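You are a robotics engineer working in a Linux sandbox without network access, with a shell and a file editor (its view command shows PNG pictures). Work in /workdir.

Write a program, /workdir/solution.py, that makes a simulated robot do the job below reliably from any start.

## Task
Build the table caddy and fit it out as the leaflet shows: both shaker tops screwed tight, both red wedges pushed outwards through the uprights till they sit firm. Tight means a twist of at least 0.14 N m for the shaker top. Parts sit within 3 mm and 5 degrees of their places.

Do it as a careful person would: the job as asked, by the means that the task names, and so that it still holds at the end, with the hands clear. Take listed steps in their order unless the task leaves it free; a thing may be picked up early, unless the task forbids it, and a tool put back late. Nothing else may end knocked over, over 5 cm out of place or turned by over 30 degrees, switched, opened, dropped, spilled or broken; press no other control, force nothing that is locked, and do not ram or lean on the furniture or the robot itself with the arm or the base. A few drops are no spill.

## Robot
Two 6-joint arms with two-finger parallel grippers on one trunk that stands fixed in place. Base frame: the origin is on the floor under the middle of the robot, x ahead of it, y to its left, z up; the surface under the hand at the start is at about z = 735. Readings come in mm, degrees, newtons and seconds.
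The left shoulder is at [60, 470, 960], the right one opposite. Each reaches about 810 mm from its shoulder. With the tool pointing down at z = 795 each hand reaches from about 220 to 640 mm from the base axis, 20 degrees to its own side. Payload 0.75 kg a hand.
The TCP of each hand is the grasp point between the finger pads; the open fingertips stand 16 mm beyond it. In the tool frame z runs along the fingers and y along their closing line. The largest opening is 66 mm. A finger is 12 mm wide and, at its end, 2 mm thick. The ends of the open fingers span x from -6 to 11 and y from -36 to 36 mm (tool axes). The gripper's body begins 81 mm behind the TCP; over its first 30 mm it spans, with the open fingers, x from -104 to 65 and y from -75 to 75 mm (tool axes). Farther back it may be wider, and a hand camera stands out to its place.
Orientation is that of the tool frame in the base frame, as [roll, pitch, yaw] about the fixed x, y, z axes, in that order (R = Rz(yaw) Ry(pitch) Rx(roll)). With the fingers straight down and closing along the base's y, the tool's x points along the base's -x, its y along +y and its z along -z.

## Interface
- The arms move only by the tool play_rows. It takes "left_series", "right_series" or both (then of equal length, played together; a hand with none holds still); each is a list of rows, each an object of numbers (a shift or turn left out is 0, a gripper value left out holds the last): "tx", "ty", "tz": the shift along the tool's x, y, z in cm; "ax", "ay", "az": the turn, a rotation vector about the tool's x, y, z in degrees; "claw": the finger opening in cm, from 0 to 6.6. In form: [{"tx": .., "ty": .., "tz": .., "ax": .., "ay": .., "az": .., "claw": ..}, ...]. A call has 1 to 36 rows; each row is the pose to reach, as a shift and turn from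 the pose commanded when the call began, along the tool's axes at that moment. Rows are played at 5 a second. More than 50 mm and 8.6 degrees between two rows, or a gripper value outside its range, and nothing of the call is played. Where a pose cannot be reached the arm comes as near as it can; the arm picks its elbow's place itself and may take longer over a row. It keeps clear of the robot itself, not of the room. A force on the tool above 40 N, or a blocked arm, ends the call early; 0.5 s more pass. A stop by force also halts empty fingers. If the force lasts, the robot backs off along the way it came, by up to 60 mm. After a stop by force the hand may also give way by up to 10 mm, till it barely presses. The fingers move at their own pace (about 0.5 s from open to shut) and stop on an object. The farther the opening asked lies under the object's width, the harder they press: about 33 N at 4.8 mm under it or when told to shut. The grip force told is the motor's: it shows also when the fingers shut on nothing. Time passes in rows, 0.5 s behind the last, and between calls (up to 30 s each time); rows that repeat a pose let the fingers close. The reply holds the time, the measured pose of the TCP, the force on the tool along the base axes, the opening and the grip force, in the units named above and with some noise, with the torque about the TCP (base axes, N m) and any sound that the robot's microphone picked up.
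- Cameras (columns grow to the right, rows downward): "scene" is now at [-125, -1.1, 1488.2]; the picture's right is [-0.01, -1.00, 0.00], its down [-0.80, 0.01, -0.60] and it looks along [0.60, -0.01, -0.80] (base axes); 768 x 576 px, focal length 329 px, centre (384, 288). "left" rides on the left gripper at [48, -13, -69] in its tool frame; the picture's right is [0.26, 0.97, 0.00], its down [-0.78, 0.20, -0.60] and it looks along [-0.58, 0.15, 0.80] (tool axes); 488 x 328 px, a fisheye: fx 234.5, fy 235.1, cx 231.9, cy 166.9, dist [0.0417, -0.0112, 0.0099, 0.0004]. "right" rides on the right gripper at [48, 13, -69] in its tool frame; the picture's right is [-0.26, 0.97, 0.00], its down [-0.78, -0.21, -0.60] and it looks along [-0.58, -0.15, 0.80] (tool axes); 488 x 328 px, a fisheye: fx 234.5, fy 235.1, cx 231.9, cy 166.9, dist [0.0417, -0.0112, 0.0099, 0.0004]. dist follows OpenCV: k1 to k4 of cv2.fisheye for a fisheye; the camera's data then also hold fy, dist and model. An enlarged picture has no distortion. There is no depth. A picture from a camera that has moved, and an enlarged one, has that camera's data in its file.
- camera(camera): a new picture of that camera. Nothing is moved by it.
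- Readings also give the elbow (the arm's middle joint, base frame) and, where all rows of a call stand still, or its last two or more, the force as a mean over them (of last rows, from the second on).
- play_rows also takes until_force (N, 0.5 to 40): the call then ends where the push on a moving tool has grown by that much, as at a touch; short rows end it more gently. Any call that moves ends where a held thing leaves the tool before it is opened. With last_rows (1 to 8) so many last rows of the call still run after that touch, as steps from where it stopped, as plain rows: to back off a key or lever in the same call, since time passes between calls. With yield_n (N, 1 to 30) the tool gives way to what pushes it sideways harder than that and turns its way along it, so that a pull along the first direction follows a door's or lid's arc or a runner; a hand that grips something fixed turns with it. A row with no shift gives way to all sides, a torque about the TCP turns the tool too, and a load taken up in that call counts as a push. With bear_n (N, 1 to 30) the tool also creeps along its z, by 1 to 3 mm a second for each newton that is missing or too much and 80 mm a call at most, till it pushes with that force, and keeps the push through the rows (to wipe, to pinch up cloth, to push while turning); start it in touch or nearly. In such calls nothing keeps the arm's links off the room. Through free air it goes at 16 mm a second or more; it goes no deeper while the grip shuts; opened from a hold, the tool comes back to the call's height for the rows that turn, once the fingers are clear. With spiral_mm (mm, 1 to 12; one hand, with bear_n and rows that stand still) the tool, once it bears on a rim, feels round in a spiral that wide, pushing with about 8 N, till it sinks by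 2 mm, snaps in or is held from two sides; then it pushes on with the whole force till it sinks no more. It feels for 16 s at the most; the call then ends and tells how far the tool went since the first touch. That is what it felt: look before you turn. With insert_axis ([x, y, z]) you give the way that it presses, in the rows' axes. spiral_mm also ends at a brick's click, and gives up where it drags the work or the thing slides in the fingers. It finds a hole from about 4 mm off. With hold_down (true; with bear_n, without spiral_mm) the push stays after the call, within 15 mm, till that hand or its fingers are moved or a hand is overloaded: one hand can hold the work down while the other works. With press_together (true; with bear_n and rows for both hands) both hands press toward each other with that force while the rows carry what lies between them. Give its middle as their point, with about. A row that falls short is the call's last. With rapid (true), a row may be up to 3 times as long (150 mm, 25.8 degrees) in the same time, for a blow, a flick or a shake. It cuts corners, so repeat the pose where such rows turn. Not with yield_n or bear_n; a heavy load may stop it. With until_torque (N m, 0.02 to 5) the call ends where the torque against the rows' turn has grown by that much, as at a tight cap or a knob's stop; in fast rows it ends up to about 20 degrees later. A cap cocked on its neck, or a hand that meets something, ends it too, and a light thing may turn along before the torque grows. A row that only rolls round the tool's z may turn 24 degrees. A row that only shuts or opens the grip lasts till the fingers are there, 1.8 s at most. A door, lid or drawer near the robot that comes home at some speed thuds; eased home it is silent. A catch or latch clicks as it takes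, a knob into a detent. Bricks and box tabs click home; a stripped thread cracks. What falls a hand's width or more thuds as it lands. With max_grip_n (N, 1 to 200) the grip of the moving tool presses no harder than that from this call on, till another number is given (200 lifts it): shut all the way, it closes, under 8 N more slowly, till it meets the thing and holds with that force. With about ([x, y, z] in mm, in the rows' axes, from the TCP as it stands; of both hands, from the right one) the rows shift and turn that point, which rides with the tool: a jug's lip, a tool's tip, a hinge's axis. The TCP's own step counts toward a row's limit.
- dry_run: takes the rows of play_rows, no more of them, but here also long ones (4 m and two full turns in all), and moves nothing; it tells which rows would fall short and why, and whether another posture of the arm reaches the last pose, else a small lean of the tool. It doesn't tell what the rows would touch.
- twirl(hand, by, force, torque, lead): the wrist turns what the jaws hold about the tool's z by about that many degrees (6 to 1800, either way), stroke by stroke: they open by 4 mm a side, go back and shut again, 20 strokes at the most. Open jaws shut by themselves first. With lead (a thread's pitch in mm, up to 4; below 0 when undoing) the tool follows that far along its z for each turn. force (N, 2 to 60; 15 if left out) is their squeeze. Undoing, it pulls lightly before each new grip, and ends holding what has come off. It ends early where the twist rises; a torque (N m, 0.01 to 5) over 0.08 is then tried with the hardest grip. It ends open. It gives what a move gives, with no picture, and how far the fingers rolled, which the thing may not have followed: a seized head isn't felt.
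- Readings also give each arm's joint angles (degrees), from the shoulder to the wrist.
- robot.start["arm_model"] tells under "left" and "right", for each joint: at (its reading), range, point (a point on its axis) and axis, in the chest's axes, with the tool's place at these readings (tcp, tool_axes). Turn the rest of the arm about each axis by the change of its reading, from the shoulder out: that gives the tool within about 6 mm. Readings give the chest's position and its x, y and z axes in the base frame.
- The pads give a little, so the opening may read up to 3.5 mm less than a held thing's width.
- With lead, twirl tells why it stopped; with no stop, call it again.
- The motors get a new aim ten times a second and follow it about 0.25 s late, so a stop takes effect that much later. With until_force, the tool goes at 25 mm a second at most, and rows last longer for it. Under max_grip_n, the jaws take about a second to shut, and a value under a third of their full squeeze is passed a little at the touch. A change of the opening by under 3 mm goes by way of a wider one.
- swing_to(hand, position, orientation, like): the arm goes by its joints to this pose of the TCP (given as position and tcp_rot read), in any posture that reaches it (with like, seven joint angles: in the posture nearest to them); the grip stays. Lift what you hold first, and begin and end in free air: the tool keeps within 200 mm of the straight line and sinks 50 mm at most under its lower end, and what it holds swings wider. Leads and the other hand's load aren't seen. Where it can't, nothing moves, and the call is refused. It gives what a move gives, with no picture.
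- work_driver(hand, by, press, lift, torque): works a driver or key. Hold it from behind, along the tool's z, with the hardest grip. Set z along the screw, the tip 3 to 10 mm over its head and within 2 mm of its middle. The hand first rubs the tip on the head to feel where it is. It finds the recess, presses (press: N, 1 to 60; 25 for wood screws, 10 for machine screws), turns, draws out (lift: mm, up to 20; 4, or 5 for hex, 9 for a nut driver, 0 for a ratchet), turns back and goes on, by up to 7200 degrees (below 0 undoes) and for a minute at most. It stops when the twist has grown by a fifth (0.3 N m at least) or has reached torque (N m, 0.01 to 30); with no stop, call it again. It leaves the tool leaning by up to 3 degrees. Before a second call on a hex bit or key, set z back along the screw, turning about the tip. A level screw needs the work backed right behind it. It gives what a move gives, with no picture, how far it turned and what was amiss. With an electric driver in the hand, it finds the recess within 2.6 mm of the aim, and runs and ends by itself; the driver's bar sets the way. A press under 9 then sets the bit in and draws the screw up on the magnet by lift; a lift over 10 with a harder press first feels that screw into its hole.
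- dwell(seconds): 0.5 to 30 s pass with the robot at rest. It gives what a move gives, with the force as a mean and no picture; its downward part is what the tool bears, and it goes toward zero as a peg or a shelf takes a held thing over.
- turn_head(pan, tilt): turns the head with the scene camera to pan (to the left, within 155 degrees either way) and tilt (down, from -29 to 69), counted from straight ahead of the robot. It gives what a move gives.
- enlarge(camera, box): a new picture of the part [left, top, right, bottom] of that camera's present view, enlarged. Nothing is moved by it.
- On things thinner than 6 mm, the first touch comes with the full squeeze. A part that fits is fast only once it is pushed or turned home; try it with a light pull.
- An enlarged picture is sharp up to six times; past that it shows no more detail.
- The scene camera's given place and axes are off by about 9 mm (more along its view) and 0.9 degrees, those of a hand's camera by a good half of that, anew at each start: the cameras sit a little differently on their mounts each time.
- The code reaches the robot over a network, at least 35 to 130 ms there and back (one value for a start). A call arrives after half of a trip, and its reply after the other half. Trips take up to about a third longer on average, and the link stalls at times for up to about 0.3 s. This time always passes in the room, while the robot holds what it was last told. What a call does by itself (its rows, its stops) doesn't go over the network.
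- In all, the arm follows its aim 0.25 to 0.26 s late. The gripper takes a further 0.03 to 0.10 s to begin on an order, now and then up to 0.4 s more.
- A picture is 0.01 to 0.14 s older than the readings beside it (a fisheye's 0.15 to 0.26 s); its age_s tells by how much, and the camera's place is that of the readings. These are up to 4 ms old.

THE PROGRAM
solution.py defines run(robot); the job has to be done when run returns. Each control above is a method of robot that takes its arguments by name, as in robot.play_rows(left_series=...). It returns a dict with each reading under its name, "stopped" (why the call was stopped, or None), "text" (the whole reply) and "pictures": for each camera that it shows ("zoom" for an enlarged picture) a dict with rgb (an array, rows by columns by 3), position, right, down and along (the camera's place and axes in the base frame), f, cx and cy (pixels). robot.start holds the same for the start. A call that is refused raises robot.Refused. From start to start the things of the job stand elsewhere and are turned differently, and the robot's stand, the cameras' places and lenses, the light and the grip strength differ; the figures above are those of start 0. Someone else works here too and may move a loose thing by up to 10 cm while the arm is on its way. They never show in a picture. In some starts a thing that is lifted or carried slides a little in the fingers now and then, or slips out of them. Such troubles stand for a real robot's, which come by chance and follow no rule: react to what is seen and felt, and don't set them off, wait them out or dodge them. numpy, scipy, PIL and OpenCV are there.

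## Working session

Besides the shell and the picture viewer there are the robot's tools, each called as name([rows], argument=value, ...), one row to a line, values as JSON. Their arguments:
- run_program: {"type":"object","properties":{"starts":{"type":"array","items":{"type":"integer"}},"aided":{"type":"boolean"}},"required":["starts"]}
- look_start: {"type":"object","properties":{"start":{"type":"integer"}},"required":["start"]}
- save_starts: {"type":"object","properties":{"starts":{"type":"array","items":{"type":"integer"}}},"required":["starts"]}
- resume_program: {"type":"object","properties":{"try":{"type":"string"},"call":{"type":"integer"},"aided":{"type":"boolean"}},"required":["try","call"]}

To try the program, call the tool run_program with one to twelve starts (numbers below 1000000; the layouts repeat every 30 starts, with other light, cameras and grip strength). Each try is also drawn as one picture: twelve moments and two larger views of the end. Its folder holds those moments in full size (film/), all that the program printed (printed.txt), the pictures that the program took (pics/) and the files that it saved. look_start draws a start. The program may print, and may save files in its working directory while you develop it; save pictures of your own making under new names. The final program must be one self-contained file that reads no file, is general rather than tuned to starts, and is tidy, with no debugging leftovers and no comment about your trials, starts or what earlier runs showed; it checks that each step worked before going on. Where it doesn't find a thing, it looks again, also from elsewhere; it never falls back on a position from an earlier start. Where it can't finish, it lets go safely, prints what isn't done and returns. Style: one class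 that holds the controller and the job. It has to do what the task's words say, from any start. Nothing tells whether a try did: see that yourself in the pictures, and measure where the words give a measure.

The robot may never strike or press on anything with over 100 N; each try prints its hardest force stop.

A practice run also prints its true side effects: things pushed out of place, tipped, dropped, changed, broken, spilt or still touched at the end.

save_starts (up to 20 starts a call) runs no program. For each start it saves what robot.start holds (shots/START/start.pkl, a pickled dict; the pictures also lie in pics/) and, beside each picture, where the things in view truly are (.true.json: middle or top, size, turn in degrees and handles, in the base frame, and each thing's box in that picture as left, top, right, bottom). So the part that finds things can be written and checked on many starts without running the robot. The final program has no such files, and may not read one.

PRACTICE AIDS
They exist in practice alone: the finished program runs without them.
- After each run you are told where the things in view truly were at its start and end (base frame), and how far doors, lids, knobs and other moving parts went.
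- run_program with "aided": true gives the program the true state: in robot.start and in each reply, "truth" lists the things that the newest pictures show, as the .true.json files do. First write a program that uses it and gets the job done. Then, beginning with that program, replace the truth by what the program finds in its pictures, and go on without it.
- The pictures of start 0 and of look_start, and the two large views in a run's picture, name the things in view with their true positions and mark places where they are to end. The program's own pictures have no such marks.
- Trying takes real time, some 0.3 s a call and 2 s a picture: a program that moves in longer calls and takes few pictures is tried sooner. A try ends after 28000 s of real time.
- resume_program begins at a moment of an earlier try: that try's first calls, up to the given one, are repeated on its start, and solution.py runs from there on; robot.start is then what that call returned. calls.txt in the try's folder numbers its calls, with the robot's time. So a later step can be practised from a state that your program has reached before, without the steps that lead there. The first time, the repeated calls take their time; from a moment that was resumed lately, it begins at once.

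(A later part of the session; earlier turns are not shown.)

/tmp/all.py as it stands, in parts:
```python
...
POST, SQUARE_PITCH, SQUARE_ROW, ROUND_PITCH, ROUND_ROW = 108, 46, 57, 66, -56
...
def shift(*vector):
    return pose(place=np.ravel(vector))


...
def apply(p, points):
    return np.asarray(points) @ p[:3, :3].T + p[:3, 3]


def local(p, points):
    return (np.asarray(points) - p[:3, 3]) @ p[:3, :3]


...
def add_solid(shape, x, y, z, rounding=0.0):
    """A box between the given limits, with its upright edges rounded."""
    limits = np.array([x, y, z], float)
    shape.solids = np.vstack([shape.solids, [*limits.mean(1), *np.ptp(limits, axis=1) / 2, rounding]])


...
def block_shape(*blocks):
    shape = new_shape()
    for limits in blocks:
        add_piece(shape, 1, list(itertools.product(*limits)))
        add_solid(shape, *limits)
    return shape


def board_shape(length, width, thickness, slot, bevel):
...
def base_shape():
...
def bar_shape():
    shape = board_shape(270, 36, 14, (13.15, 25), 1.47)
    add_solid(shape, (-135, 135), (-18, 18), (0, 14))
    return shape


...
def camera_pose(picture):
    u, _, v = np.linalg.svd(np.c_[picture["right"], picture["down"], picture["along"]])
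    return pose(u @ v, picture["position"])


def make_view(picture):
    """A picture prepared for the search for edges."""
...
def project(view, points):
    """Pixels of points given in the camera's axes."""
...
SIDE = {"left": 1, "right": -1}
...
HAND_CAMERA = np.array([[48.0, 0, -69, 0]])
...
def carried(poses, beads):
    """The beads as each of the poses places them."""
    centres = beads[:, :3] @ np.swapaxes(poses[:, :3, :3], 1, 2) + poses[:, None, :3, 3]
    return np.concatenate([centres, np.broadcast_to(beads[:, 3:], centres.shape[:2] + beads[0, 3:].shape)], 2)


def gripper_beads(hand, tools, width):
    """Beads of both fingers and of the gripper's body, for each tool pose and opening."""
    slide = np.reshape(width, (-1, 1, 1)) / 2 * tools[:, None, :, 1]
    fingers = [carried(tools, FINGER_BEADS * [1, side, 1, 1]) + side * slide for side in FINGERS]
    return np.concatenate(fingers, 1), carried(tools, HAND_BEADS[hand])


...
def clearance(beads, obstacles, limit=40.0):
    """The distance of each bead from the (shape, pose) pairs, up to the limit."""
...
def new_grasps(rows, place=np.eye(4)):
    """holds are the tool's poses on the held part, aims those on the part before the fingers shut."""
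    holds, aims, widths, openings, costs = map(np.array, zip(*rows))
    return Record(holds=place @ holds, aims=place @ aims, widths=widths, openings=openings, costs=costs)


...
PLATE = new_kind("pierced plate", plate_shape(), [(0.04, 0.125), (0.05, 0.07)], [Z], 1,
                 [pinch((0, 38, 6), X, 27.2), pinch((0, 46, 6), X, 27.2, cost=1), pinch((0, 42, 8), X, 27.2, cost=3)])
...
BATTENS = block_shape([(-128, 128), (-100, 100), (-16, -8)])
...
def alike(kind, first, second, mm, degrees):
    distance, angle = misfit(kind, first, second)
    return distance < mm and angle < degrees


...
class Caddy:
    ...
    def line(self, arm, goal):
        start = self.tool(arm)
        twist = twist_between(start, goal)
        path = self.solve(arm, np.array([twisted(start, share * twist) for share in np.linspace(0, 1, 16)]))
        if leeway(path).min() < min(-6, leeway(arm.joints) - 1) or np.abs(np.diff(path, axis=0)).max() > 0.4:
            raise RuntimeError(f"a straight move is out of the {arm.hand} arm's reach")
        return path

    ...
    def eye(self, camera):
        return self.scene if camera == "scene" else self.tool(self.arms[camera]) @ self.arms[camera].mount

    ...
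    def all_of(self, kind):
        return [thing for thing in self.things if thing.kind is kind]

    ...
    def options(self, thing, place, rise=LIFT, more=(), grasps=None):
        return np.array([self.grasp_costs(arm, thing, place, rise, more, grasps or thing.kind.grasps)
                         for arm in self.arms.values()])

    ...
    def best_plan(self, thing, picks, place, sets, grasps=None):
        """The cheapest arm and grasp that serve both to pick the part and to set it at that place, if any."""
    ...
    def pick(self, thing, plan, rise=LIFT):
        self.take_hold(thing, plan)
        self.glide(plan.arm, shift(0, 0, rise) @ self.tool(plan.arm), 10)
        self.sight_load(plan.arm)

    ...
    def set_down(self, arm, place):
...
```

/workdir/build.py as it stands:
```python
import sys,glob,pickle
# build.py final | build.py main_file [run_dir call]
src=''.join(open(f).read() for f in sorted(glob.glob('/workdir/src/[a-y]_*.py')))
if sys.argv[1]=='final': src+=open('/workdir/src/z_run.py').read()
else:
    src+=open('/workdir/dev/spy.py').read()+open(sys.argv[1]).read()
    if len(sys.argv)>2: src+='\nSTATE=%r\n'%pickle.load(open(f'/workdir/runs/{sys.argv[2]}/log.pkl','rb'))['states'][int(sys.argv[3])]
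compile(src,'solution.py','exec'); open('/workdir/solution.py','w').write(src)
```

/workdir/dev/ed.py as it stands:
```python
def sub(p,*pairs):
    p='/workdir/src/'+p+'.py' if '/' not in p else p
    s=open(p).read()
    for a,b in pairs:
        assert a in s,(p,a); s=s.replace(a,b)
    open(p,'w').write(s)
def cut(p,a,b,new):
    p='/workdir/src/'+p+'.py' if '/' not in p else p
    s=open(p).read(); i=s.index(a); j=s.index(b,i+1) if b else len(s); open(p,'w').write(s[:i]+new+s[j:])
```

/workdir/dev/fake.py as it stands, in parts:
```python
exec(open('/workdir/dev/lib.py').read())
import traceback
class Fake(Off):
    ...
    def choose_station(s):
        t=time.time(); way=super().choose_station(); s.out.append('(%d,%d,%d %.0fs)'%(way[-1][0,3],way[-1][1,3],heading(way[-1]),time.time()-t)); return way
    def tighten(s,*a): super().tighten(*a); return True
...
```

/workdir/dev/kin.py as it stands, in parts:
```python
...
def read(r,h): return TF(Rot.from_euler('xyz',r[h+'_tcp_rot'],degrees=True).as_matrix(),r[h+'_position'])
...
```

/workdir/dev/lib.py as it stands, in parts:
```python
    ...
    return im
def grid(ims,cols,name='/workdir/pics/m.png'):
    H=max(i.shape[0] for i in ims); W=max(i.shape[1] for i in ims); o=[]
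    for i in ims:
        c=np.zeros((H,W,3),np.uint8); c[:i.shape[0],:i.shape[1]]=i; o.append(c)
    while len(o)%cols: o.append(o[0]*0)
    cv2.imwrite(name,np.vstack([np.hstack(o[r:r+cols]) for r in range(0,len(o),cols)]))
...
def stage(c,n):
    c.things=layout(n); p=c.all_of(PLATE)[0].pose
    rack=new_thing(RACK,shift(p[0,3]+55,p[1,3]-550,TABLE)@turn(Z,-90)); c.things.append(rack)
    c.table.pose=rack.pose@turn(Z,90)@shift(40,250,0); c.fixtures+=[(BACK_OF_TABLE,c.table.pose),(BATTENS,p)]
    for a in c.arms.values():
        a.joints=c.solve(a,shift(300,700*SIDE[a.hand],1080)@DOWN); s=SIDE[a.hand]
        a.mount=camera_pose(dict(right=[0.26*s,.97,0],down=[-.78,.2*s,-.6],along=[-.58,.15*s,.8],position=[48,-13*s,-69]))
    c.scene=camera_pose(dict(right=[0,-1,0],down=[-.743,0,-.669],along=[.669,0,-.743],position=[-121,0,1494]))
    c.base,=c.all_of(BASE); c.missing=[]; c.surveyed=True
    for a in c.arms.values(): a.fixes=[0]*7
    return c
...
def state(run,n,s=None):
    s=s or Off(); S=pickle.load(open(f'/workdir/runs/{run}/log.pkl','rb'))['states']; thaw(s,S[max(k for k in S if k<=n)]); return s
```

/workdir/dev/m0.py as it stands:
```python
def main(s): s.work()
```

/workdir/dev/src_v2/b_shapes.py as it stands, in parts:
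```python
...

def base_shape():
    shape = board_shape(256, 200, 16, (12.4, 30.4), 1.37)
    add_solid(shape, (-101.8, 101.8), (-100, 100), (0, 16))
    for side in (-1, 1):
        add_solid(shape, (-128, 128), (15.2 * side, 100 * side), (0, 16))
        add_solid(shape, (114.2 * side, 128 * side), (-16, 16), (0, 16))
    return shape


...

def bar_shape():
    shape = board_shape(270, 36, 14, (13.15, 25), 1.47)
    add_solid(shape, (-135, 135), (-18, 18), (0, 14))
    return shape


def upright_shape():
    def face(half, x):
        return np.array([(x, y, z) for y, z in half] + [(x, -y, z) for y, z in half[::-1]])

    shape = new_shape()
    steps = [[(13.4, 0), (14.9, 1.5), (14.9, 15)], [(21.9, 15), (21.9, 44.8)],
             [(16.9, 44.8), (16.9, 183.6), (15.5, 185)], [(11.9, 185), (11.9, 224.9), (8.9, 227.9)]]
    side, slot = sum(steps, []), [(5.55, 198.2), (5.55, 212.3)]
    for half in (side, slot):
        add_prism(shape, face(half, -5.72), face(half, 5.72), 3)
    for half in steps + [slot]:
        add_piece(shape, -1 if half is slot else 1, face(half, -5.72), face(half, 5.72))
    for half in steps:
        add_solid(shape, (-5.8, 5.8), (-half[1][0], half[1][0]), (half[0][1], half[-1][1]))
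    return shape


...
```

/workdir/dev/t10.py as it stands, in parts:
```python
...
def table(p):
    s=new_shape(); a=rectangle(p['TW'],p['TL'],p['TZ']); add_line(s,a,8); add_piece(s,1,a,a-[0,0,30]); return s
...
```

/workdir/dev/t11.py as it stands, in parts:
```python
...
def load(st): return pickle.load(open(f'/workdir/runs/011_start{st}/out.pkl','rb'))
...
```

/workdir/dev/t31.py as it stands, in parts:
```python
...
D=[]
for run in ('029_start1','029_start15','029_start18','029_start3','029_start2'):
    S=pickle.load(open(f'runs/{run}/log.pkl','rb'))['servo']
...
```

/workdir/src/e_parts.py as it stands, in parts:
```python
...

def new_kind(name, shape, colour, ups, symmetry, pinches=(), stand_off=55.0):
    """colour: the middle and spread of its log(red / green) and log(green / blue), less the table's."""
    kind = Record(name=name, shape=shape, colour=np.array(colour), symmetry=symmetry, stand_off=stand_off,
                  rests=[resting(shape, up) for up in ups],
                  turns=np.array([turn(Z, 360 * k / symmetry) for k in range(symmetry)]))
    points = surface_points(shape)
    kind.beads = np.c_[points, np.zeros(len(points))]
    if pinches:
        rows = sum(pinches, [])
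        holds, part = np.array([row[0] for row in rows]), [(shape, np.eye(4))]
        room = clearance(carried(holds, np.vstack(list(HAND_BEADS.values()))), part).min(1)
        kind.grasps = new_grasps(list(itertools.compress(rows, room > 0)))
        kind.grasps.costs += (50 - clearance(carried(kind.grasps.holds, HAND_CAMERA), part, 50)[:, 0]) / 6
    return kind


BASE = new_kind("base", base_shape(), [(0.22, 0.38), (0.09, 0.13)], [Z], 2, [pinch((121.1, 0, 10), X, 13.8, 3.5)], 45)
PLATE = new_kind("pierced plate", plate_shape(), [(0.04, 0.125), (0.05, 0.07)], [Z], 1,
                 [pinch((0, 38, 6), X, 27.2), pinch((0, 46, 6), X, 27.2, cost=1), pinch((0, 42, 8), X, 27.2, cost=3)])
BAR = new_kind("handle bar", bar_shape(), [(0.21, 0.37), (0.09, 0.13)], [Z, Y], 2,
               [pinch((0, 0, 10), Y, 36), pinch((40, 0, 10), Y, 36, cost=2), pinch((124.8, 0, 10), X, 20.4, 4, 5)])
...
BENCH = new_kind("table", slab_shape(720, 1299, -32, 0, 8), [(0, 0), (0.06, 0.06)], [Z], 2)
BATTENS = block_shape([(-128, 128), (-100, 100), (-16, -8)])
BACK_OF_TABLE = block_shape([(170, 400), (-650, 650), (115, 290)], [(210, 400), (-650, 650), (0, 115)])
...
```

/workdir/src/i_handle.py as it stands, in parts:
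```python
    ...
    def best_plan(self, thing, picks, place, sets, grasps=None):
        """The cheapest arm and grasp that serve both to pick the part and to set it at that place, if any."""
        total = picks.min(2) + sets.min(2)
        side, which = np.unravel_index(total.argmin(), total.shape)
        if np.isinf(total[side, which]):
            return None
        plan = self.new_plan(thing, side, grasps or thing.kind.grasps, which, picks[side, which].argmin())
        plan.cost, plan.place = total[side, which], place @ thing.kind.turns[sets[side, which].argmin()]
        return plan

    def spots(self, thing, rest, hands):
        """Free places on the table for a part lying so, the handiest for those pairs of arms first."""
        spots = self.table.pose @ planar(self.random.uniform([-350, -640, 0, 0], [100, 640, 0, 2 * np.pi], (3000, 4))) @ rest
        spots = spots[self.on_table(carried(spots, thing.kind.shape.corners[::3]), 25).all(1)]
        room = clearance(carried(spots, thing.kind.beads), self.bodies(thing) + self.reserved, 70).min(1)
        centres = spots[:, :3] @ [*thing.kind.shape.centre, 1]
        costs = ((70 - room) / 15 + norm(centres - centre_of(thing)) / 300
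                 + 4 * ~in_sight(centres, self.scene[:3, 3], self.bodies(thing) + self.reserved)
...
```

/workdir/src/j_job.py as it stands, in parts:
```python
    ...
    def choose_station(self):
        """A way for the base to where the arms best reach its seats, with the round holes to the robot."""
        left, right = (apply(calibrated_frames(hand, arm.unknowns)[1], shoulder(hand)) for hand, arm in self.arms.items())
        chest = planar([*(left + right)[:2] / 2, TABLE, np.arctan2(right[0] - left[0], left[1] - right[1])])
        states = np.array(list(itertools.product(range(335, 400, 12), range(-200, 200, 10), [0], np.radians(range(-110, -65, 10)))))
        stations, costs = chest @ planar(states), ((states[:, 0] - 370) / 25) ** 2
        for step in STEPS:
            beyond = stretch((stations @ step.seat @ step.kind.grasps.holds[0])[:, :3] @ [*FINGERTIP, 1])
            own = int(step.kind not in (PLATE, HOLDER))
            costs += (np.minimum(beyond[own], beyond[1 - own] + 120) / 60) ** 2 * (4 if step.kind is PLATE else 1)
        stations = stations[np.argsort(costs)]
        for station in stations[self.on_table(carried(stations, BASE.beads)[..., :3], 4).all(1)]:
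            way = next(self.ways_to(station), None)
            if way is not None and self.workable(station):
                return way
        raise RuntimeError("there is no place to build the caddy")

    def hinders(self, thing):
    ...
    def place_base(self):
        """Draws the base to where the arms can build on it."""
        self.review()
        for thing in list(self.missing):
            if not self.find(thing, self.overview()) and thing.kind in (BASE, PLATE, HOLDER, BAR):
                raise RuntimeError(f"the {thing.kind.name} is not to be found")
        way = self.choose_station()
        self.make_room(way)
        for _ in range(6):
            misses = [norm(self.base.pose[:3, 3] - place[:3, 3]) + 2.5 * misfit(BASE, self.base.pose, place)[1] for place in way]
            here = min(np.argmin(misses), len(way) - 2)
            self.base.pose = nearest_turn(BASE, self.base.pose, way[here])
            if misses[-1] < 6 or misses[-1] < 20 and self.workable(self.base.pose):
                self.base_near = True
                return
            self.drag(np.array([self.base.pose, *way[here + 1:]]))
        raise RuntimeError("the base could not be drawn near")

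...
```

```bash
cd /workdir && export OMP_NUM_THREADS=1 && cat > /tmp/e1.py <<'E'
exec(open('dev/ed.py').read())
sub('b_shapes',('''    add_solid(shape, (-101.8, 101.8), (-100, 100), (0, 16))
    for side in (-1, 1):
        add_solid(shape, (-128, 128), (15.2 * side, 100 * side), (0, 16))
        add_solid(shape, (114.2 * side, 128 * side), (-16, 16), (0, 16))
''','''    add_solid(shape, (slot[0] / 2 - POST, POST - slot[0] / 2), (-width / 2, width / 2), (0, thickness))
    for side in (-1, 1):
        add_solid(shape, (-length / 2, length / 2), (slot[1] / 2 * side, width / 2 * side), (0, thickness))
        add_solid(shape, ((POST + slot[0] / 2) * side, length / 2 * side), (-16, 16), (0, thickness))
'''),('''def base_shape():
    shape = board_shape(256, 200, 16, (12.4, 30.4), 1.37)
''','''def slotted_shape(length, width, thickness, slot, bevel):
    shape = board_shape(length, width, thickness, slot, bevel)
'''))
cut('b_shapes','def bar_shape','def upright_shape','')
sub('e_parts',
('BASE = new_kind("base", base_shape(), [(0.22, 0.38), (0.09, 0.13)], [Z], 2, [','BASE = new_kind("base", slotted_shape(256, 200, 16, (12.4, 30.4), 1.37), [(0.22, 0.38), (0.09, 0.13)], [Z], 2,\n                ['),
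('bar_shape()','slotted_shape(270, 36, 14, (13.15, 25), 1.47)'))
cut('e_parts','        rows = sum(pinches, [])','    return kind','''        kind.grasps = possible_grasps(sum(pinches, []), [(shape, np.eye(4))])
''')
sub('e_parts',('def new_kind(','''def possible_grasps(rows, part):
    """The grasps in which the hand keeps clear of the part itself; those that blind its camera cost more."""
    every = new_grasps(rows)
    beads = [beads for hand in SIDE for beads in gripper_beads(hand, every.holds, every.openings)]
    grasps = new_grasps(list(itertools.compress(rows, clearance(np.concatenate(beads, 1), part).min(1) > -0.5)))
    grasps.costs += (50 - clearance(carried(grasps.holds, HAND_CAMERA), part, 50)[:, 0]) / 6
    return grasps


def new_kind('''))
E
python3 /tmp/e1.py; (python3 dev/fake.py "range(0,15)" > /tmp/f1.txt 2>&1 & python3 dev/fake.py "range(15,30)" > /tmp/f2.txt 2>&1; wait); cut -c1-150 /tmp/f1.txt /tmp/f2.txt; grep "pierced" tab.txt | sed 's/.*plate *\[\([0-9]*\).0, \([0-9]*\).*/\1,\2/' | tr '\n' ' '
```

```text
0 (407,-30,-90 1s) *Rba0 Rba1 Rup5 Rup1 Lpl4 Lho3 Lho3 Rpo0 Rsh1 Rsh1 Rto1 Rto0 Rba1 Rwe2 Rwe0 2903 11s
1 (395,30,-80 2s) *Rto2 *Lba0 *Rwe2 Lba0 Rup6 Rup2 Lpl2 Lho1 ! ! Lho2 Rpo0 Rsh2 Rsh0 Rto2 Rto0 Lba1 Rwe4 Rwe1 3021 16s
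2 (407,9,-79 2s) Rba0 Rup5 Rup1 Lpl3 Lho1 Lho2 Rpo0 Rsh1 Rsh1 Rto1 Rto0 *Lba1 Lba1 Rwe3 Rwe1 2930 12s
3 
   FAIL RuntimeError('there is no place to build the caddy') ['place_base', 'choose_station', 'choose_station'] 0 8s
4 (395,-30,-90 1s) *Lho0 *Rba0 Lba2 Rup4 Rup1 Lpl4 Lho3 Lho3 Rpo0 Rsh1 Rsh0 Rto1 Rto1 Rba1 Rwe2 Rwe1 3010 13s
5 (407,-30,-90 1s) *Rsh0 *Rba0 Lba2 Rup5 Rup1 Lpl4 Lho3 Lho3 Rpo3 Rsh1 Rsh2 Rto1 Rto0 Rba1 Rwe2 Rwe0 3006 11s
6 (407,10,-80 2s) *Lba0 Rba0 Rup5 Rup1 Lpl3 Lho1 Lho2 Rpo0 Rsh1 Rsh2 Rto1 Rto0 Lba1 Rwe3 Rwe1 2800 11s
7 (419,10,-70 3s) *Lba0 Lba0 Rup4 Rup2 Lpl4 Lho1 Lho2 Rpo0 Rsh1 Rsh0 Rto1 Rto1 Lba2 Rwe4 *Rwe3 Rwe2 2999 13s
8 (407,9,-79 2s) *Rto0 *Rba0 Rba2 Rba0 Rup5 Rup1 Lpl3 Lho1 Lho2 Rpo0 Rsh1 Rsh0 Rto1 Rto4 Rba2 Rwe3 Rwe1 2974 14s
9 (395,-30,-90 1s) *Rba0 Lba2 Rup4 Rup1 Lpl4 Lho3 Lho3 Rpo0 Rsh1 Rsh0 Rto1 Rto0 Rba1 Rwe2 Rwe2 2818 11s
10 (407,10,-80 2s) *Rba0 Lba0 Rup5 Rup1 Lpl3 Lho1 Lho2 Rpo0 Rsh2 Rsh4 Rto1 Rto0 Rba2 *Rwe1 Rwe3 Rwe2 2815 12s
11 (407,-30,-90 0s) *Rba0 Rba0 Lba1 Lba2 Rup5 Rup2 Lpl4 Lho3 Lho3 Rpo0 Rsh1 Rsh0 Rto1 Rto0 Rba1 Rwe2 Rwe0 3008 13s
12 (407,9,-79 2s) *Lba0 Lba3 Rup5 Rup1 Lpl3 Lho1 Lho2 Rpo0 Rsh1 Rsh3 Rto1 Rto3 Lba1 Rwe3 Rwe1 2868 11s
13 (395,-30,-90 1s) *Lba0 Rba1 Rup4 Rup1 Lpl4 Lho3 Lho3 Rpo1 Rsh1 Rsh0 Rto1 Rto0 Lba2 Rwe2 Rwe0 2945 12s
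14 (407,9,-80 2s) *Rsh0 *Lba0 *Rwe0 *Rwe0 Lba0 Rup5 Rup1 Lpl3 Lho1 Lho2 Rpo0 Rsh1 Rsh1 Rto1 Rto0 Lba1 Rwe3 Rwe1 3176 13s
15 (407,10,-80 2s) *Lba0 Lba0 Rup5 Rup1 Lpl3 Lho1 Lho2 Rpo0 Rsh1 Rsh4 Rto1 Rto0 Lba1 Rwe3 Rwe1 2823 12s
16 (407,10,-80 2s) *Lba0 Lba1 Rup5 Rup1 Lpl3 Lho1 Lho2 Rpo0 Rsh1 Rsh2 Rto1 Rto2 Lba1 Rwe3 Rwe1 2880 12s
17 (407,-30,-90 1s) *Rba0 Rba0 Rup5 Rup1 Lpl4 Lho3 Lho3 Rpo0 Rsh1 Rsh0 Rto1 Rto0 Rba1 Rwe3 Rwe0 2811 13s
18 (419,10,-70 3s) *Lba0 Lba0 Rup4 Rup2 Lpl4 Lho1 Lho2 Rpo0 Rsh1 Rsh2 Rto1 Rto0 Lba2 *Rwe0 Rwe4 Rwe4 2942 14s
19 (419,10,-70 2s) *Lba0 Lba0 Rup4 Rup2 Lpl4 Lho1 Lho2 Rpo0 Rsh1 Rsh0 Rto1 Rto0 Lba2 Rwe4 Rwe2 2891 14s
20 (407,-30,-90 1s) *Lho0 *Rba0 Rba0 Rup5 Rup1 Lpl4 Lho3 Lho3 Rpo2 Rsh1 Rsh0 Rto1 Rto1 Rba1 Rwe2 Rwe0 2963 11s
21 (407,-30,-90 0s) *Lho0 *Lba2 Rba1 Rup5 Rup1 Lpl4 Lho3 Lho3 Rpo0 Rsh1 Rsh0 Rto1 Rto2 Lba2 Rwe2 Rwe0 3063 10s
22 (407,10,-80 2s) *Rba0 *Rto4 Lba0 Rup5 Rup1 Lpl3 Lho1 Lho2 Rpo0 Rsh1 Rsh0 Rto1 Rto0 Rba2 Rwe3 Rwe4 3028 14s
23 (395,-30,-90 1s) *Lba0 Rba0 Rup4 Rup1 Lpl4 Lho3 Lho3 Rpo4 Rsh1 Rsh2 Rto1 Rto0 Lba2 Rwe2 Rwe4 2983 10s
24 
   FAIL RuntimeError('there is no place to build the caddy') ['place_base', 'choose_station', 'choose_station'] 0 8s
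25 (407,10,-80 2s) *Lba0 Rba0 Rup5 Rup1 Lpl3 Lho1 Lho2 Rpo0 Rsh1 Rsh3 Rto1 Rto0 Lba1 Rwe3 Rwe1 2748 12s
26 (407,10,-80 2s) *Rto0 *Lba0 Lba1 Rup5 Rup1 Lpl3 Lho1 Lho2 Rpo0 Rsh1 Rsh0 Rto1 Rto0 Lba1 Rwe3 Rwe1 3100 13s
27 (419,10,-70 3s) *Lba0 *Rwe2 Lba0 Rup4 Rup2 Lpl4 Lho1 Lho2 Rpo0 Rsh1 Rsh0 Rto1 Rto0 Lba2 Rwe4 Rwe2 3086 14s
28 (407,10,-80 2s) *Lba0 Rba0 Rup5 Rup1 Lpl3 Lho1 Lho2 Rpo0 Rsh1 Rsh1 Rto1 Rto0 Lba1 Rwe3 Rwe1 3061 13s
29 (407,10,-80 2s) *Rto0 *Lba1 Rba0 Rup5 Rup1 Lpl3 Lho1 Lho2 Rpo0 Rsh1 Rsh0 Rto1 Rto2 Lba1 Rwe3 Rwe1 2984 14s
565,250 515,400 465,300 515,200 515,250 565,250 515,300 515,350 515,300 515,250 515,300 565,300 515,300 515,250 515,300 515,300 515,300 565,250 515,350 515,350 565,250 565,250 515,300 515,250 515,200 515,300 515,300 515,350 515,300 515,300 
```

```bash
cd /workdir && export OMP_NUM_THREADS=1 && cat > dev/t33.py <<'E'
exec(open('dev/lib.py').read())
c=state('029_start15',800); B=c.fixtures[-1][1]
import os
n=[int(l.split()[0][1:]) for l in open('runs/029_start15/printed.txt') if '>> install left wedge' in l][0]
f='runs/029_start15/pics/%03d_zoom'%(n+2)
for k in range(n,n+4):
    f='runs/029_start15/pics/%03d_zoom'%k
    if os.path.exists(f+'.png') and json.load(open(f+'.json'))['position'][2]>1400: break
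j=json.load(open(f+'.json')); j['rgb']=cv2.imread(f+'.png')[:,:,::-1]; v=make_view(j)
g=np.stack(np.meshgrid(np.arange(-150,150,1/3),np.arange(130,-130,-1/3),[0.]),-1)[:,:,0]
im=cv2.remap(j['rgb'][:,:,::-1],project(v,local(c.scene,apply(B,g))).astype(np.float32),None,cv2.INTER_CUBIC)
for x in range(-140,141,20): cv2.putText(im,str(x),((x+150)*3-10,20),0,.4,(0,0,255)); cv2.line(im,((x+150)*3,25),((x+150)*3,780),(0,0,255),1)
for y in range(-120,121,20): cv2.putText(im,str(y),(0,(130-y)*3),0,.4,(255,0,0)); cv2.line(im,(25,(130-y)*3),(900,(130-y)*3),(255,0,0),1)
cv2.imwrite('pics/m.png',cv2.resize(im,None,fx=.8,fy=.8,interpolation=cv2.INTER_AREA))
E
python3 dev/t33.py
```

```text
Traceback (most recent call last):
  File "/workdir/dev/t33.py", line 9, in <module>
    j=json.load(open(f+'.json')); j['rgb']=cv2.imread(f+'.png')[:,:,::-1]; v=make_view(j)
                ~~~~^^^^^^^^^^^
FileNotFoundError: [Errno 2] No such file or directory: 'runs/029_start15/pics/787_zoom.json'
```

```bash
cd /workdir && ls runs/029_start15/pics | wc -l; ls runs/029_start15/pics | tail -3; grep ">> install" runs/029_start15/printed.txt | tr '\n' ' '; ls runs/029_start15/dbg | tr '\n' ' ' | sed 's/.jpg//g' | cut -c1-900; df -h /workdir | tail -1; du -sh runs
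```

```text
712
958_zoom.png
959_scene.json
959_scene.png
[112 211s] >> install left upright [149 264s] >> install right upright [186 312s] >> install pierced plate [240 385s] >> install left holder [280 434s] >> install right holder [321 482s] >> install toothpick pot [361 537s] >> install left shaker [403 591s] >> install right shaker [446 643s] >> install left shaker top [594 923s] >> install right shaker top [747 1206s] >> install handle bar [784 1257s] >> install left wedge [839 1342s] >> install right wedge 0010 0011 0012 0013 0014 0018 0019 0020 0021 0022 0023 0024 0025 0033 0035 0037 0040 0042 0044 0046 0055 0058 0060 0063 0065 0067 0069 0073 0076 0086 0089 0094 0097 0100 0112 0115 0119 0128 0131 0135 0141 0144 0148 0152 0156 0163 0167 0170 0178 0181 0185 0189 0194 0201 0204 0209 0214 0219 0227 0235 0239 0243 0246 0254 0257 0260 0268 0271 0275 0279 0283 0286 0293 0296 0299 0305 0308 0316 0320 0324 0328 0334 0337 0340 0347 0350 0356 0360 0364 0367 0373 0377 0383 0388 0392 0398 0402 0406 0409 0418 0421 0425 0430 0433 0441 0445 0449 0451 0452 0455 0462 0466 0469 0473 0477 0483 0551 0555 0565 0593 0597 0602 0612 0615 0618 0622 0626 0630 0704 0709 0718 0746 0750 0754 0760 0763 0767 0775 0779 0783 0787 0791 0800 0803 0808 0813 0816 0820 0825 0839 0842 0846 0852 0855 0858 0862 0865 0869 0874 0890 0893 0894 0895 0896 0897 0898 0899 0900 0901 0902 0903 0904 0905 0906 
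/dev/vda        252G  3.8G   78G   5% /
2.3G	runs
```

```bash
cd /workdir && export OMP_NUM_THREADS=1 && python3 - <<'E'
s=open('dev/t33.py').read()
i=s.index("n=[int("); j=s.index("j=json.load")
s=s[:i]+'''for k in range(700,900):
    f='runs/029_start15/pics/%03d_zoom'%k
    if os.path.exists(f+'.png'):
        j=json.load(open(f+'.json')); p=local(camera_pose(j),B[:3,3]); u=j['cx']+j['f']*p[0]/p[2]
        if j['position'][2]>1400 and 300<u<600: break
'''+s[j:]
open('dev/t33.py','w').write(s)
E
python3 dev/t33.py
```

```text
(no output)
```

View /workdir/pics/m.png

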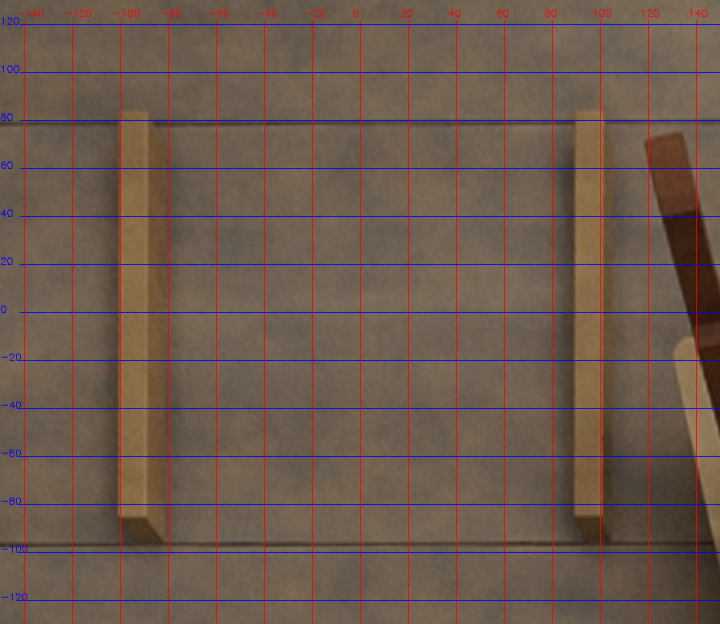

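```bash
cd /workdir && export OMP_NUM_THREADS=1 && cat > /tmp/e1.py <<'E'
exec(open('dev/ed.py').read())
sub('e_parts',("BATTENS = block_shape([(-128, 128), (-100, 100), (-16, -8)])","BATTENS = block_shape(*[[(89 * side, 101 * side), (-85, 85), (-16, -0.5)] for side in (-1, 1)])"))
sub('j_job',("np.radians(range(-110, -65, 10))","np.radians(range(-100, -65, 10))"),
('''        raise RuntimeError("there is no place to build the caddy")
''','''        return None

    def shift_plate(self):
        """Moves the plate to the left as far as its battens bear it, to make room for the base."""
        plate, = self.all_of(PLATE)
        place = self.table.pose @ BATTENS_PLACE @ shift(-28, 0, 0)
        plan = self.best_plan(plate, self.options(plate, plate.pose), place, self.options(plate, place))
        if plan is None or alike(PLATE, plate.pose, place, 4, 3):
            raise RuntimeError("there is no place to build the caddy")
        self.pick(plate, plan)
        self.set_down(plan.arm, place)
'''),
("        way = self.choose_station()\n","        while (way := self.choose_station()) is None:\n            self.shift_plate()\n"),
("place = self.table.pose @ BATTENS_PLACE @ shift(-28, 0, 0)","place = next((place for shape, place in self.fixtures if shape is BATTENS), plate.pose) @ shift(-28, 0, 0)"))
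sub('/workdir/dev/fake.py',("s.out.append('(%d,%d,%d %.0fs)'","way is None or s.out.append('(%d,%d,%d %.0fs)'"))
E
python3 /tmp/e1.py; (python3 dev/fake.py "[3,0,7]" > /tmp/f1.txt 2>&1 & python3 dev/fake.py "[24,2,4]" > /tmp/f2.txt 2>&1; wait); cut -c1-170 /tmp/f1.txt /tmp/f2.txt; python3 build.py dev/m0.py
```

```text
3 Lpl0 (395,-40,-99 1s) *Lho0 *Rba0 Rba0 Rup3 Rup1 Lpl4 Lho3 Lho3 Rpo0 Rsh1 Rsh1 Rto1 Rto0 Rba1 Rwe2 Rwe0 3027 22s
0 (407,-30,-90 1s) *Rba0 Rba1 Rup5 Rup1 Lpl4 Lho3 Lho3 Rpo0 Rsh1 Rsh1 Rto1 Rto0 Rba1 Rwe2 Rwe0 2903 12s
7 (419,10,-70 3s) *Lba0 Lba0 Rup4 Rup2 Lpl4 Lho1 Lho2 Rpo0 Rsh1 Rsh0 Rto1 Rto1 Lba2 Rwe4 *Rwe3 Rwe2 2999 14s
24 Lpl0 (395,-40,-100 1s) *Lho0 *Rba0 Rba0 Rup3 Rup1 Lpl4 Lho3 Lho3 Rpo1 Rsh1 Rsh2 Rto1 Rto2 Rba1 Rwe2 Rwe0 3009 19s
2 (407,9,-79 2s) Rba0 Rup5 Rup1 Lpl3 Lho1 Lho2 Rpo0 Rsh1 Rsh1 Rto1 Rto0 *Lba1 Lba1 Rwe3 Rwe1 2923 12s
4 (395,-30,-90 1s) *Lho0 *Rba0 Lba2 Rup4 Rup1 Lpl4 Lho3 Lho3 Rpo0 Rsh1 Rsh0 Rto1 Rto1 Rba1 Rwe2 Rwe1 3010 13s
```

run_program(starts=[3,2,9,4,5,7,8,11,14,20,22,24], aided=true)

```text
start 3: the program ran to its end; ended at 790 s after 493 calls; force stops 0; side effects: none; picture: runs/031_start3/film.png
truly, at the start (base frame, mm): caddy base middle [526.0, -109.0, 743.0], turned 13.0 degrees; pierced plate middle [515.0, 200.0, 755.0], turned -90.0 degrees; handle bar middle [337.0, -96.0, 742.0], turned -89.0 degrees; dark upright middle [570.0, -310.0, 852.0], turned -90.0 degrees; red wedge middle [324.0, -332.0, 743.0], turned 42.0 degrees; lacquered holder middle [323.0, 126.0, 794.0], turned -86.0 degrees; spice shaker middle [647.0, -301.0, 772.0], turned -87.0 degrees; dark upright middle [570.0, -390.0, 852.0], turned -90.0 degrees; red wedge middle [470.0, -370.0, 743.0], turned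 145.0 degrees; lacquered holder middle [325.0, 271.0, 794.0], turned -87.0 degrees; spice shaker middle [403.0, -482.0, 772.0], turned -21.0 degrees; toothpick pot middle [484.0, -282.0, 766.0], turned -150.0 degrees; shaker top middle [402.0, -310.0, 743.0], turned 177.0 degrees; shaker top middle [487.0, -558.0, 743.0], turned 119.0 degrees
truly, at the end (base frame, mm): caddy base middle [402.0, -42.0, 743.0], turned 78.0 degrees; pierced plate middle [402.0, -42.0, 785.0], turned -102.0 degrees; handle bar middle [420.0, -686.0, 742.0], turned 175.0 degrees; dark upright middle [380.0, -148.0, 850.0], turned 78.0 degrees; red wedge middle [324.0, -332.0, 743.0], turned 42.0 degrees; lacquered holder middle [467.0, -10.0, 810.0], turned -102.0 degrees; spice shaker middle [647.0, -301.0, 772.0], turned -87.0 degrees; dark upright middle [425.0, 63.0, 850.0], turned -102.0 degrees; red wedge middle [470.0, -370.0, 743.0], turned 145.0 degrees; lacquered holder middle [325.0, 271.0, 794.0], turned -87.0 degrees; spice shaker middle [403.0, -482.0, 772.0], turned -21.0 degrees; toothpick pot middle [484.0, -282.0, 766.0], turned -150.0 degrees; shaker top middle [402.0, -310.0, 743.0], turned 177.0 degrees; shaker top middle [487.0, -558.0, 743.0], turned 119.0 degrees
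                                                                                                                                                                                                                                                                                                                                                                                                                                                                                                                                                                                                                                                                                                                                                                                                                                                                                                                                                                                                                                                                                                                                                                                                                                                                                                                                                                                                                                                                                                                                                                                                                                                                                                                                                                                                                                                                                                                                                   
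EVENTS 107 the pierced plate is not to be found [] ; 439 there is no place to set the holder down ['choose', 'set_aside'] ; 450 there is no place to set the holder down ['choose', 'set_aside'] ; 459 there is no place to set the holder down ['choose', 'set_aside'] ; 468 there is no place to set the holder down ['choose', 'set_aside'] ; 477 there is no place to set the holder down ['choose', 'set_aside'] ; 486 there is no place to set the holder down ['choose', 'set_aside']
END right holder up0.8 up0.6 pl0.0 ho1.2 ho90.8 po286.9 sh441.0 sh375.5 to355.8 to239.6 ba670.6/83 we-400.4(447.8)/36 we+199.4(282.9)/144 wall 909

start 2: the program ran to its end; ended at 753 s after 423 calls; force stops 0; side effects: none; picture: runs/031_start2/film.png
truly, at the start (base frame, mm): caddy base middle [457.0, -4.0, 743.0], turned -11.0 degrees; pierced plate middle [465.0, 300.0, 755.0], turned -90.0 degrees; handle bar middle [229.0, -36.0, 742.0], turned 93.0 degrees; dark upright middle [520.0, -210.0, 852.0], turned -90.0 degrees; red wedge middle [348.0, -434.0, 743.0], turned -71.0 degrees; lacquered holder middle [290.0, 257.0, 794.0], turned -178.0 degrees; spice shaker middle [616.0, -321.0, 772.0], turned 138.0 degrees; dark upright middle [520.0, -290.0, 852.0], turned -90.0 degrees; red wedge middle [539.0, -380.0, 743.0], turned 153.0 degrees; lacquered holder middle [300.0, 454.0, 794.0], turned 170.0 degrees; spice shaker middle [346.0, -327.0, 772.0], turned -36.0 degrees; toothpick pot middle [329.0, -236.0, 766.0], turned 45.0 degrees; shaker top middle [259.0, -461.0, 743.0], turned 41.0 degrees; shaker top middle [498.0, -441.0, 743.0], turned 27.0 degrees
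truly, at the end (base frame, mm): caddy base middle [405.0, 13.0, 743.0], turned -78.0 degrees; pierced plate middle [465.0, 300.0, 755.0], turned -90.0 degrees; handle bar middle [463.0, 545.0, 742.0], turned -13.0 degrees; dark upright middle [280.0, 66.0, 755.0], turned 12.0 degrees; red wedge middle [348.0, -434.0, 743.0], turned -71.0 degrees; lacquered holder middle [290.0, 257.0, 794.0], turned -178.0 degrees; spice shaker middle [616.0, -321.0, 772.0], turned 138.0 degrees; dark upright middle [289.0, 100.0, 768.0], turned -81.0 degrees; red wedge middle [539.0, -380.0, 743.0], turned 153.0 degrees; lacquered holder middle [300.0, 454.0, 794.0], turned 170.0 degrees; spice shaker middle [346.0, -327.0, 772.0], turned -36.0 degrees; toothpick pot middle [329.0, -236.0, 766.0], turned 45.0 degrees; shaker top middle [259.0, -461.0, 743.0], turned 41.0 degrees; shaker top middle [498.0, -441.0, 743.0], turned 27.0 degrees
                                                                                                                                                                                                                                                                                                                                                                                                                                                                                                                                                                                                                                                                                                                                                                                                                                                                                                                                                                                                                                                                                                                                                                                                                                                                                                                                                                                                                                                                                                                 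                                                                                                                                                                                                                                                                                                                                                                                                                                                                                                                  
EVENTS 194 the left upright does not go in ['fit_in'] ; 203 LOST upright ; 293 the left upright does not go in ['fit_in'] ; 302 LOST upright ; 318 the upright can't be grasped ['choose', 'set_aside'] ; 324 LOST upright ; 344 play_rows None | right hand out of reach, approached as far as the arm ; 344 the right arm stopped: out of reach ['review', 'find', 'travel', 'driv
END left upright up95.4/94 up216.7/100 pl294.7/12 ho247.5/10 ho331.0/10 po238.8 sh393.4 sh264.9 to538.0 to408.8 ba566.6/65 we-512.8(552.6)/51 we+311.8(373.7)/129 wall 771

start 9: the program ran to its end; ended at 1459 s after 941 calls; force stops 0; side effects: none; picture: runs/031_start9/film.png
truly, at the start (base frame, mm): caddy base middle [522.0, -65.0, 743.0], turned 87.0 degrees; pierced plate middle [515.0, 250.0, 755.0], turned -90.0 degrees; handle bar middle [323.0, -82.0, 742.0], turned -77.0 degrees; dark upright middle [570.0, -260.0, 852.0], turned -90.0 degrees; red wedge middle [664.0, -374.0, 743.0], turned 111.0 degrees; lacquered holder middle [348.0, 237.0, 794.0], turned 153.0 degrees; spice shaker middle [499.0, -239.0, 772.0], turned 165.0 degrees; dark upright middle [570.0, -340.0, 852.0], turned -90.0 degrees; red wedge middle [399.0, -273.0, 743.0], turned 113.0 degrees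; lacquered holder middle [343.0, 397.0, 794.0], turned 44.0 degrees; spice shaker middle [548.0, -487.0, 772.0], turned 100.0 degrees; toothpick pot middle [302.0, -391.0, 766.0], turned 167.0 degrees; shaker top middle [377.0, -357.0, 743.0], turned -106.0 degrees; shaker top middle [330.0, -524.0, 743.0], turned 79.0 degrees; leaflet middle [767.0, 51.0, 868.0], turned -88.0 degrees
truly, at the end (base frame, mm): caddy base middle [406.0, -29.0, 743.0], turned 91.0 degrees; pierced plate middle [407.0, -29.0, 785.0], turned -89.0 degrees; handle bar middle [406.0, -29.0, 928.0], turned 92.0 degrees; dark upright middle [404.0, 79.0, 850.0], turned -89.0 degrees; red wedge middle [408.0, -132.0, 943.0], turned -89.0 degrees; lacquered holder middle [465.0, -73.0, 810.0], turned -179.0 degrees; spice shaker middle [353.0, -95.0, 788.0], turned -94.0 degrees; dark upright middle [409.0, -137.0, 850.0], turned 91.0 degrees; red wedge middle [403.0, 73.0, 943.0], turned 91.0 degrees; lacquered holder middle [462.0, 19.0, 810.0], turned 91.0 degrees; spice shaker middle [349.0, 37.0, 788.0], turned -53.0 degrees; toothpick pot middle [350.0, -29.0, 782.0], turned 115.0 degrees; shaker top middle [349.0, 37.0, 823.0], turned -151.0 degrees; shaker top middle [353.0, -95.0, 823.0], turned -150.0 degrees
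                                                                                                                                                                                                                                                                                                                                                                                                                                                                                                                                                                                                                                                                                                                                                                                                                                                                                                                                                                                                                                                                                                                                                                                                                                                                                                                                                                                                                                                                                                                                                                                                                                                                                                                                                                                                                                                                                                                                                                                                                                                                                                                                                                                                                                                                                                                    
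EVENTS 329 the toothpick pot is not where it was ['pick', 'take_hold', 'reach'] ; 801 the wedge is not where it was ['pick', 'take_hold', 'reach'] ; 874 LOST wedge
END ok up0.1 up1.1 pl1.0 ho1.0 ho1.6 po1.0 sh1.0 sh2.1 to1.0 to2.1 ba0.0 we+1.5(2.0) we+2.5(2.5) wall 1633

start 4: the program ran to its end; ended at 1391 s after 665 calls; force stops 0; side effects: tc post on the floor; picture: runs/031_start4/film.png
truly, at the start (base frame, mm): caddy base middle [533.0, -81.0, 743.0], turned 84.0 degrees; pierced plate middle [515.0, 250.0, 755.0], turned -90.0 degrees; handle bar middle [349.0, -80.0, 742.0], turned -83.0 degrees; dark upright middle [570.0, -260.0, 852.0], turned -90.0 degrees; red wedge middle [510.0, -290.0, 743.0], turned -105.0 degrees; lacquered holder middle [324.0, 115.0, 794.0], turned 89.0 degrees; spice shaker middle [406.0, -325.0, 772.0], turned -173.0 degrees; dark upright middle [570.0, -340.0, 852.0], turned -90.0 degrees; red wedge middle [474.0, -467.0, 743.0], turned -64.0 degrees; lacquered holder middle [343.0, 282.0, 794.0], turned 60.0 degrees; spice shaker middle [486.0, -382.0, 772.0], turned -29.0 degrees; toothpick pot middle [339.0, -299.0, 766.0], turned 14.0 degrees; shaker top middle [327.0, -386.0, 743.0], turned -41.0 degrees; shaker top middle [630.0, -469.0, 743.0], turned -104.0 degrees
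truly, at the end (base frame, mm): caddy base middle [396.0, -21.0, 743.0], turned 91.0 degrees; pierced plate middle [515.0, 250.0, 755.0], turned -90.0 degrees; handle bar middle [417.0, -566.0, 742.0], turned 161.0 degrees; dark upright middle [338.0, 167.0, 6.0], turned -128.0 degrees; red wedge middle [510.0, -290.0, 743.0], turned -105.0 degrees; lacquered holder middle [294.0, 435.0, 794.0], turned -147.0 degrees; spice shaker middle [406.0, -325.0, 772.0], turned -173.0 degrees; dark upright middle [206.0, -38.0, 52.0], turned 130.0 degrees; red wedge middle [474.0, -467.0, 743.0], turned -64.0 degrees; lacquered holder middle [343.0, 282.0, 794.0], turned 60.0 degrees; spice shaker middle [486.0, -382.0, 772.0], turned -29.0 degrees; toothpick pot middle [339.0, -299.0, 766.0], turned 14.0 degrees; shaker top middle [327.0, -386.0, 743.0], turned -41.0 degrees; shaker top middle [630.0, -469.0, 743.0], turned -104.0 degrees
                                                                                                                                                                                                                                                                                                                                                                                                                                                                                                                                                                                                                                                                                                                                                                                                                                                                                                                                                                                                                                                                                                                                                                                                                                                                                                                                                                                                                                                                                                            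                                                                                                                                                                                                                                                                                                                                                                                                                                                                                                                                                                             
EVENTS 208 the left upright does not go in ['fit_in'] ; 217 LOST upright ; 311 the left upright does not go in ['fit_in'] ; 432 the left upright does not sit right [] ; 439 LOST upright ; 511 the left upright is not to be found [] ; 584 the left upright is not to be found [] ; 662 the left upright is not to be found []
END left upright up726.0/90 up721.9/90 pl297.5 ho278.8/31 ho365.6/31 po277.5 sh375.4 sh246.3 to437.6 to309.0 ba576.2/70 we-371.4(435.8)/164 we+170.4(284.6)/16 wall 1319

start 5: the program ran to its end; ended at 539 s after 379 calls; force stops 0; side effects: none; picture: runs/031_start5/film.png
truly, at the start (base frame, mm): caddy base middle [549.0, -63.0, 743.0], turned 179.0 degrees; pierced plate middle [565.0, 250.0, 755.0], turned -90.0 degrees; handle bar middle [355.0, -131.0, 742.0], turned -82.0 degrees; dark upright middle [620.0, -260.0, 852.0], turned -90.0 degrees; red wedge middle [517.0, -325.0, 743.0], turned -112.0 degrees; lacquered holder middle [367.0, 217.0, 794.0], turned -24.0 degrees; spice shaker middle [447.0, -236.0, 772.0], turned -4.0 degrees; dark upright middle [620.0, -340.0, 852.0], turned -90.0 degrees; red wedge middle [623.0, -539.0, 743.0], turned 12.0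 degrees; lacquered holder middle [391.0, 397.0, 794.0], turned -73.0 degrees; spice shaker middle [716.0, -409.0, 772.0], turned -27.0 degrees; toothpick pot middle [703.0, -272.0, 766.0], turned 115.0 degrees; shaker top middle [389.0, -343.0, 743.0], turned 59.0 degrees; shaker top middle [422.0, -511.0, 743.0], turned 41.0 degrees
truly, at the end (base frame, mm): caddy base middle [424.0, -26.0, 743.0], turned -100.0 degrees; pierced plate middle [425.0, -26.0, 785.0], turned -100.0 degrees; handle bar middle [557.0, -649.0, 742.0], turned 177.0 degrees; dark upright middle [407.0, -133.0, 850.0], turned -100.0 degrees; red wedge middle [517.0, -325.0, 743.0], turned -112.0 degrees; lacquered holder middle [489.0, 8.0, 810.0], turned 170.0 degrees; spice shaker middle [520.0, -446.0, 772.0], turned 93.0 degrees; dark upright middle [443.0, 80.0, 850.0], turned -100.0 degrees; red wedge middle [623.0, -539.0, 743.0], turned 12.0 degrees; lacquered holder middle [391.0, 397.0, 794.0], turned -73.0 degrees; spice shaker middle [716.0, -409.0, 772.0], turned -27.0 degrees; toothpick pot middle [703.0, -272.0, 766.0], turned 115.0 degrees; shaker top middle [389.0, -343.0, 743.0], turned 59.0 degrees; shaker top middle [422.0, -511.0, 743.0], turned 41.0 degrees
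                                                                                                                                                                                                                                                                                                                                                                                                                                                                                                                                                                                                                                                                                                                                                                                                                                                                                                                                                                                                                                                                                                                                                                                                                                                                                                                                                                                                                                                                                                                                                                                                                                                                                                                                                                                                                                                                                              
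EVENTS 102 the handle bar is not where it was ['make_room', 'set_aside', 'pick',  ; 108 LOST handle bar ; 325 there is no place to set the holder down ['choose', 'set_aside'] ; 336 there is no place to set the holder down ['choose', 'set_aside'] ; 345 there is no place to set the holder down ['choose', 'set_aside'] ; 354 there is no place to set the holder down ['choose', 'set_aside'] ; 363 there is no place to set the holder down ['choose', 'set_aside'] ; 372 there is no place to set the holder down ['choose', 'set_aside']
END right holder up0.4 up1.9 pl1.0 ho1.7 ho90.8 po421.1 sh514.3 sh399.7 to400.0 to275.6 ba663.6/83 we-378.8(451.8)/168 we+177.8(303.7)/12 wall 694

start 7: the program ran to its end; ended at 1189 s after 775 calls; force stops 0; side effects: none; picture: runs/031_start7/film.png
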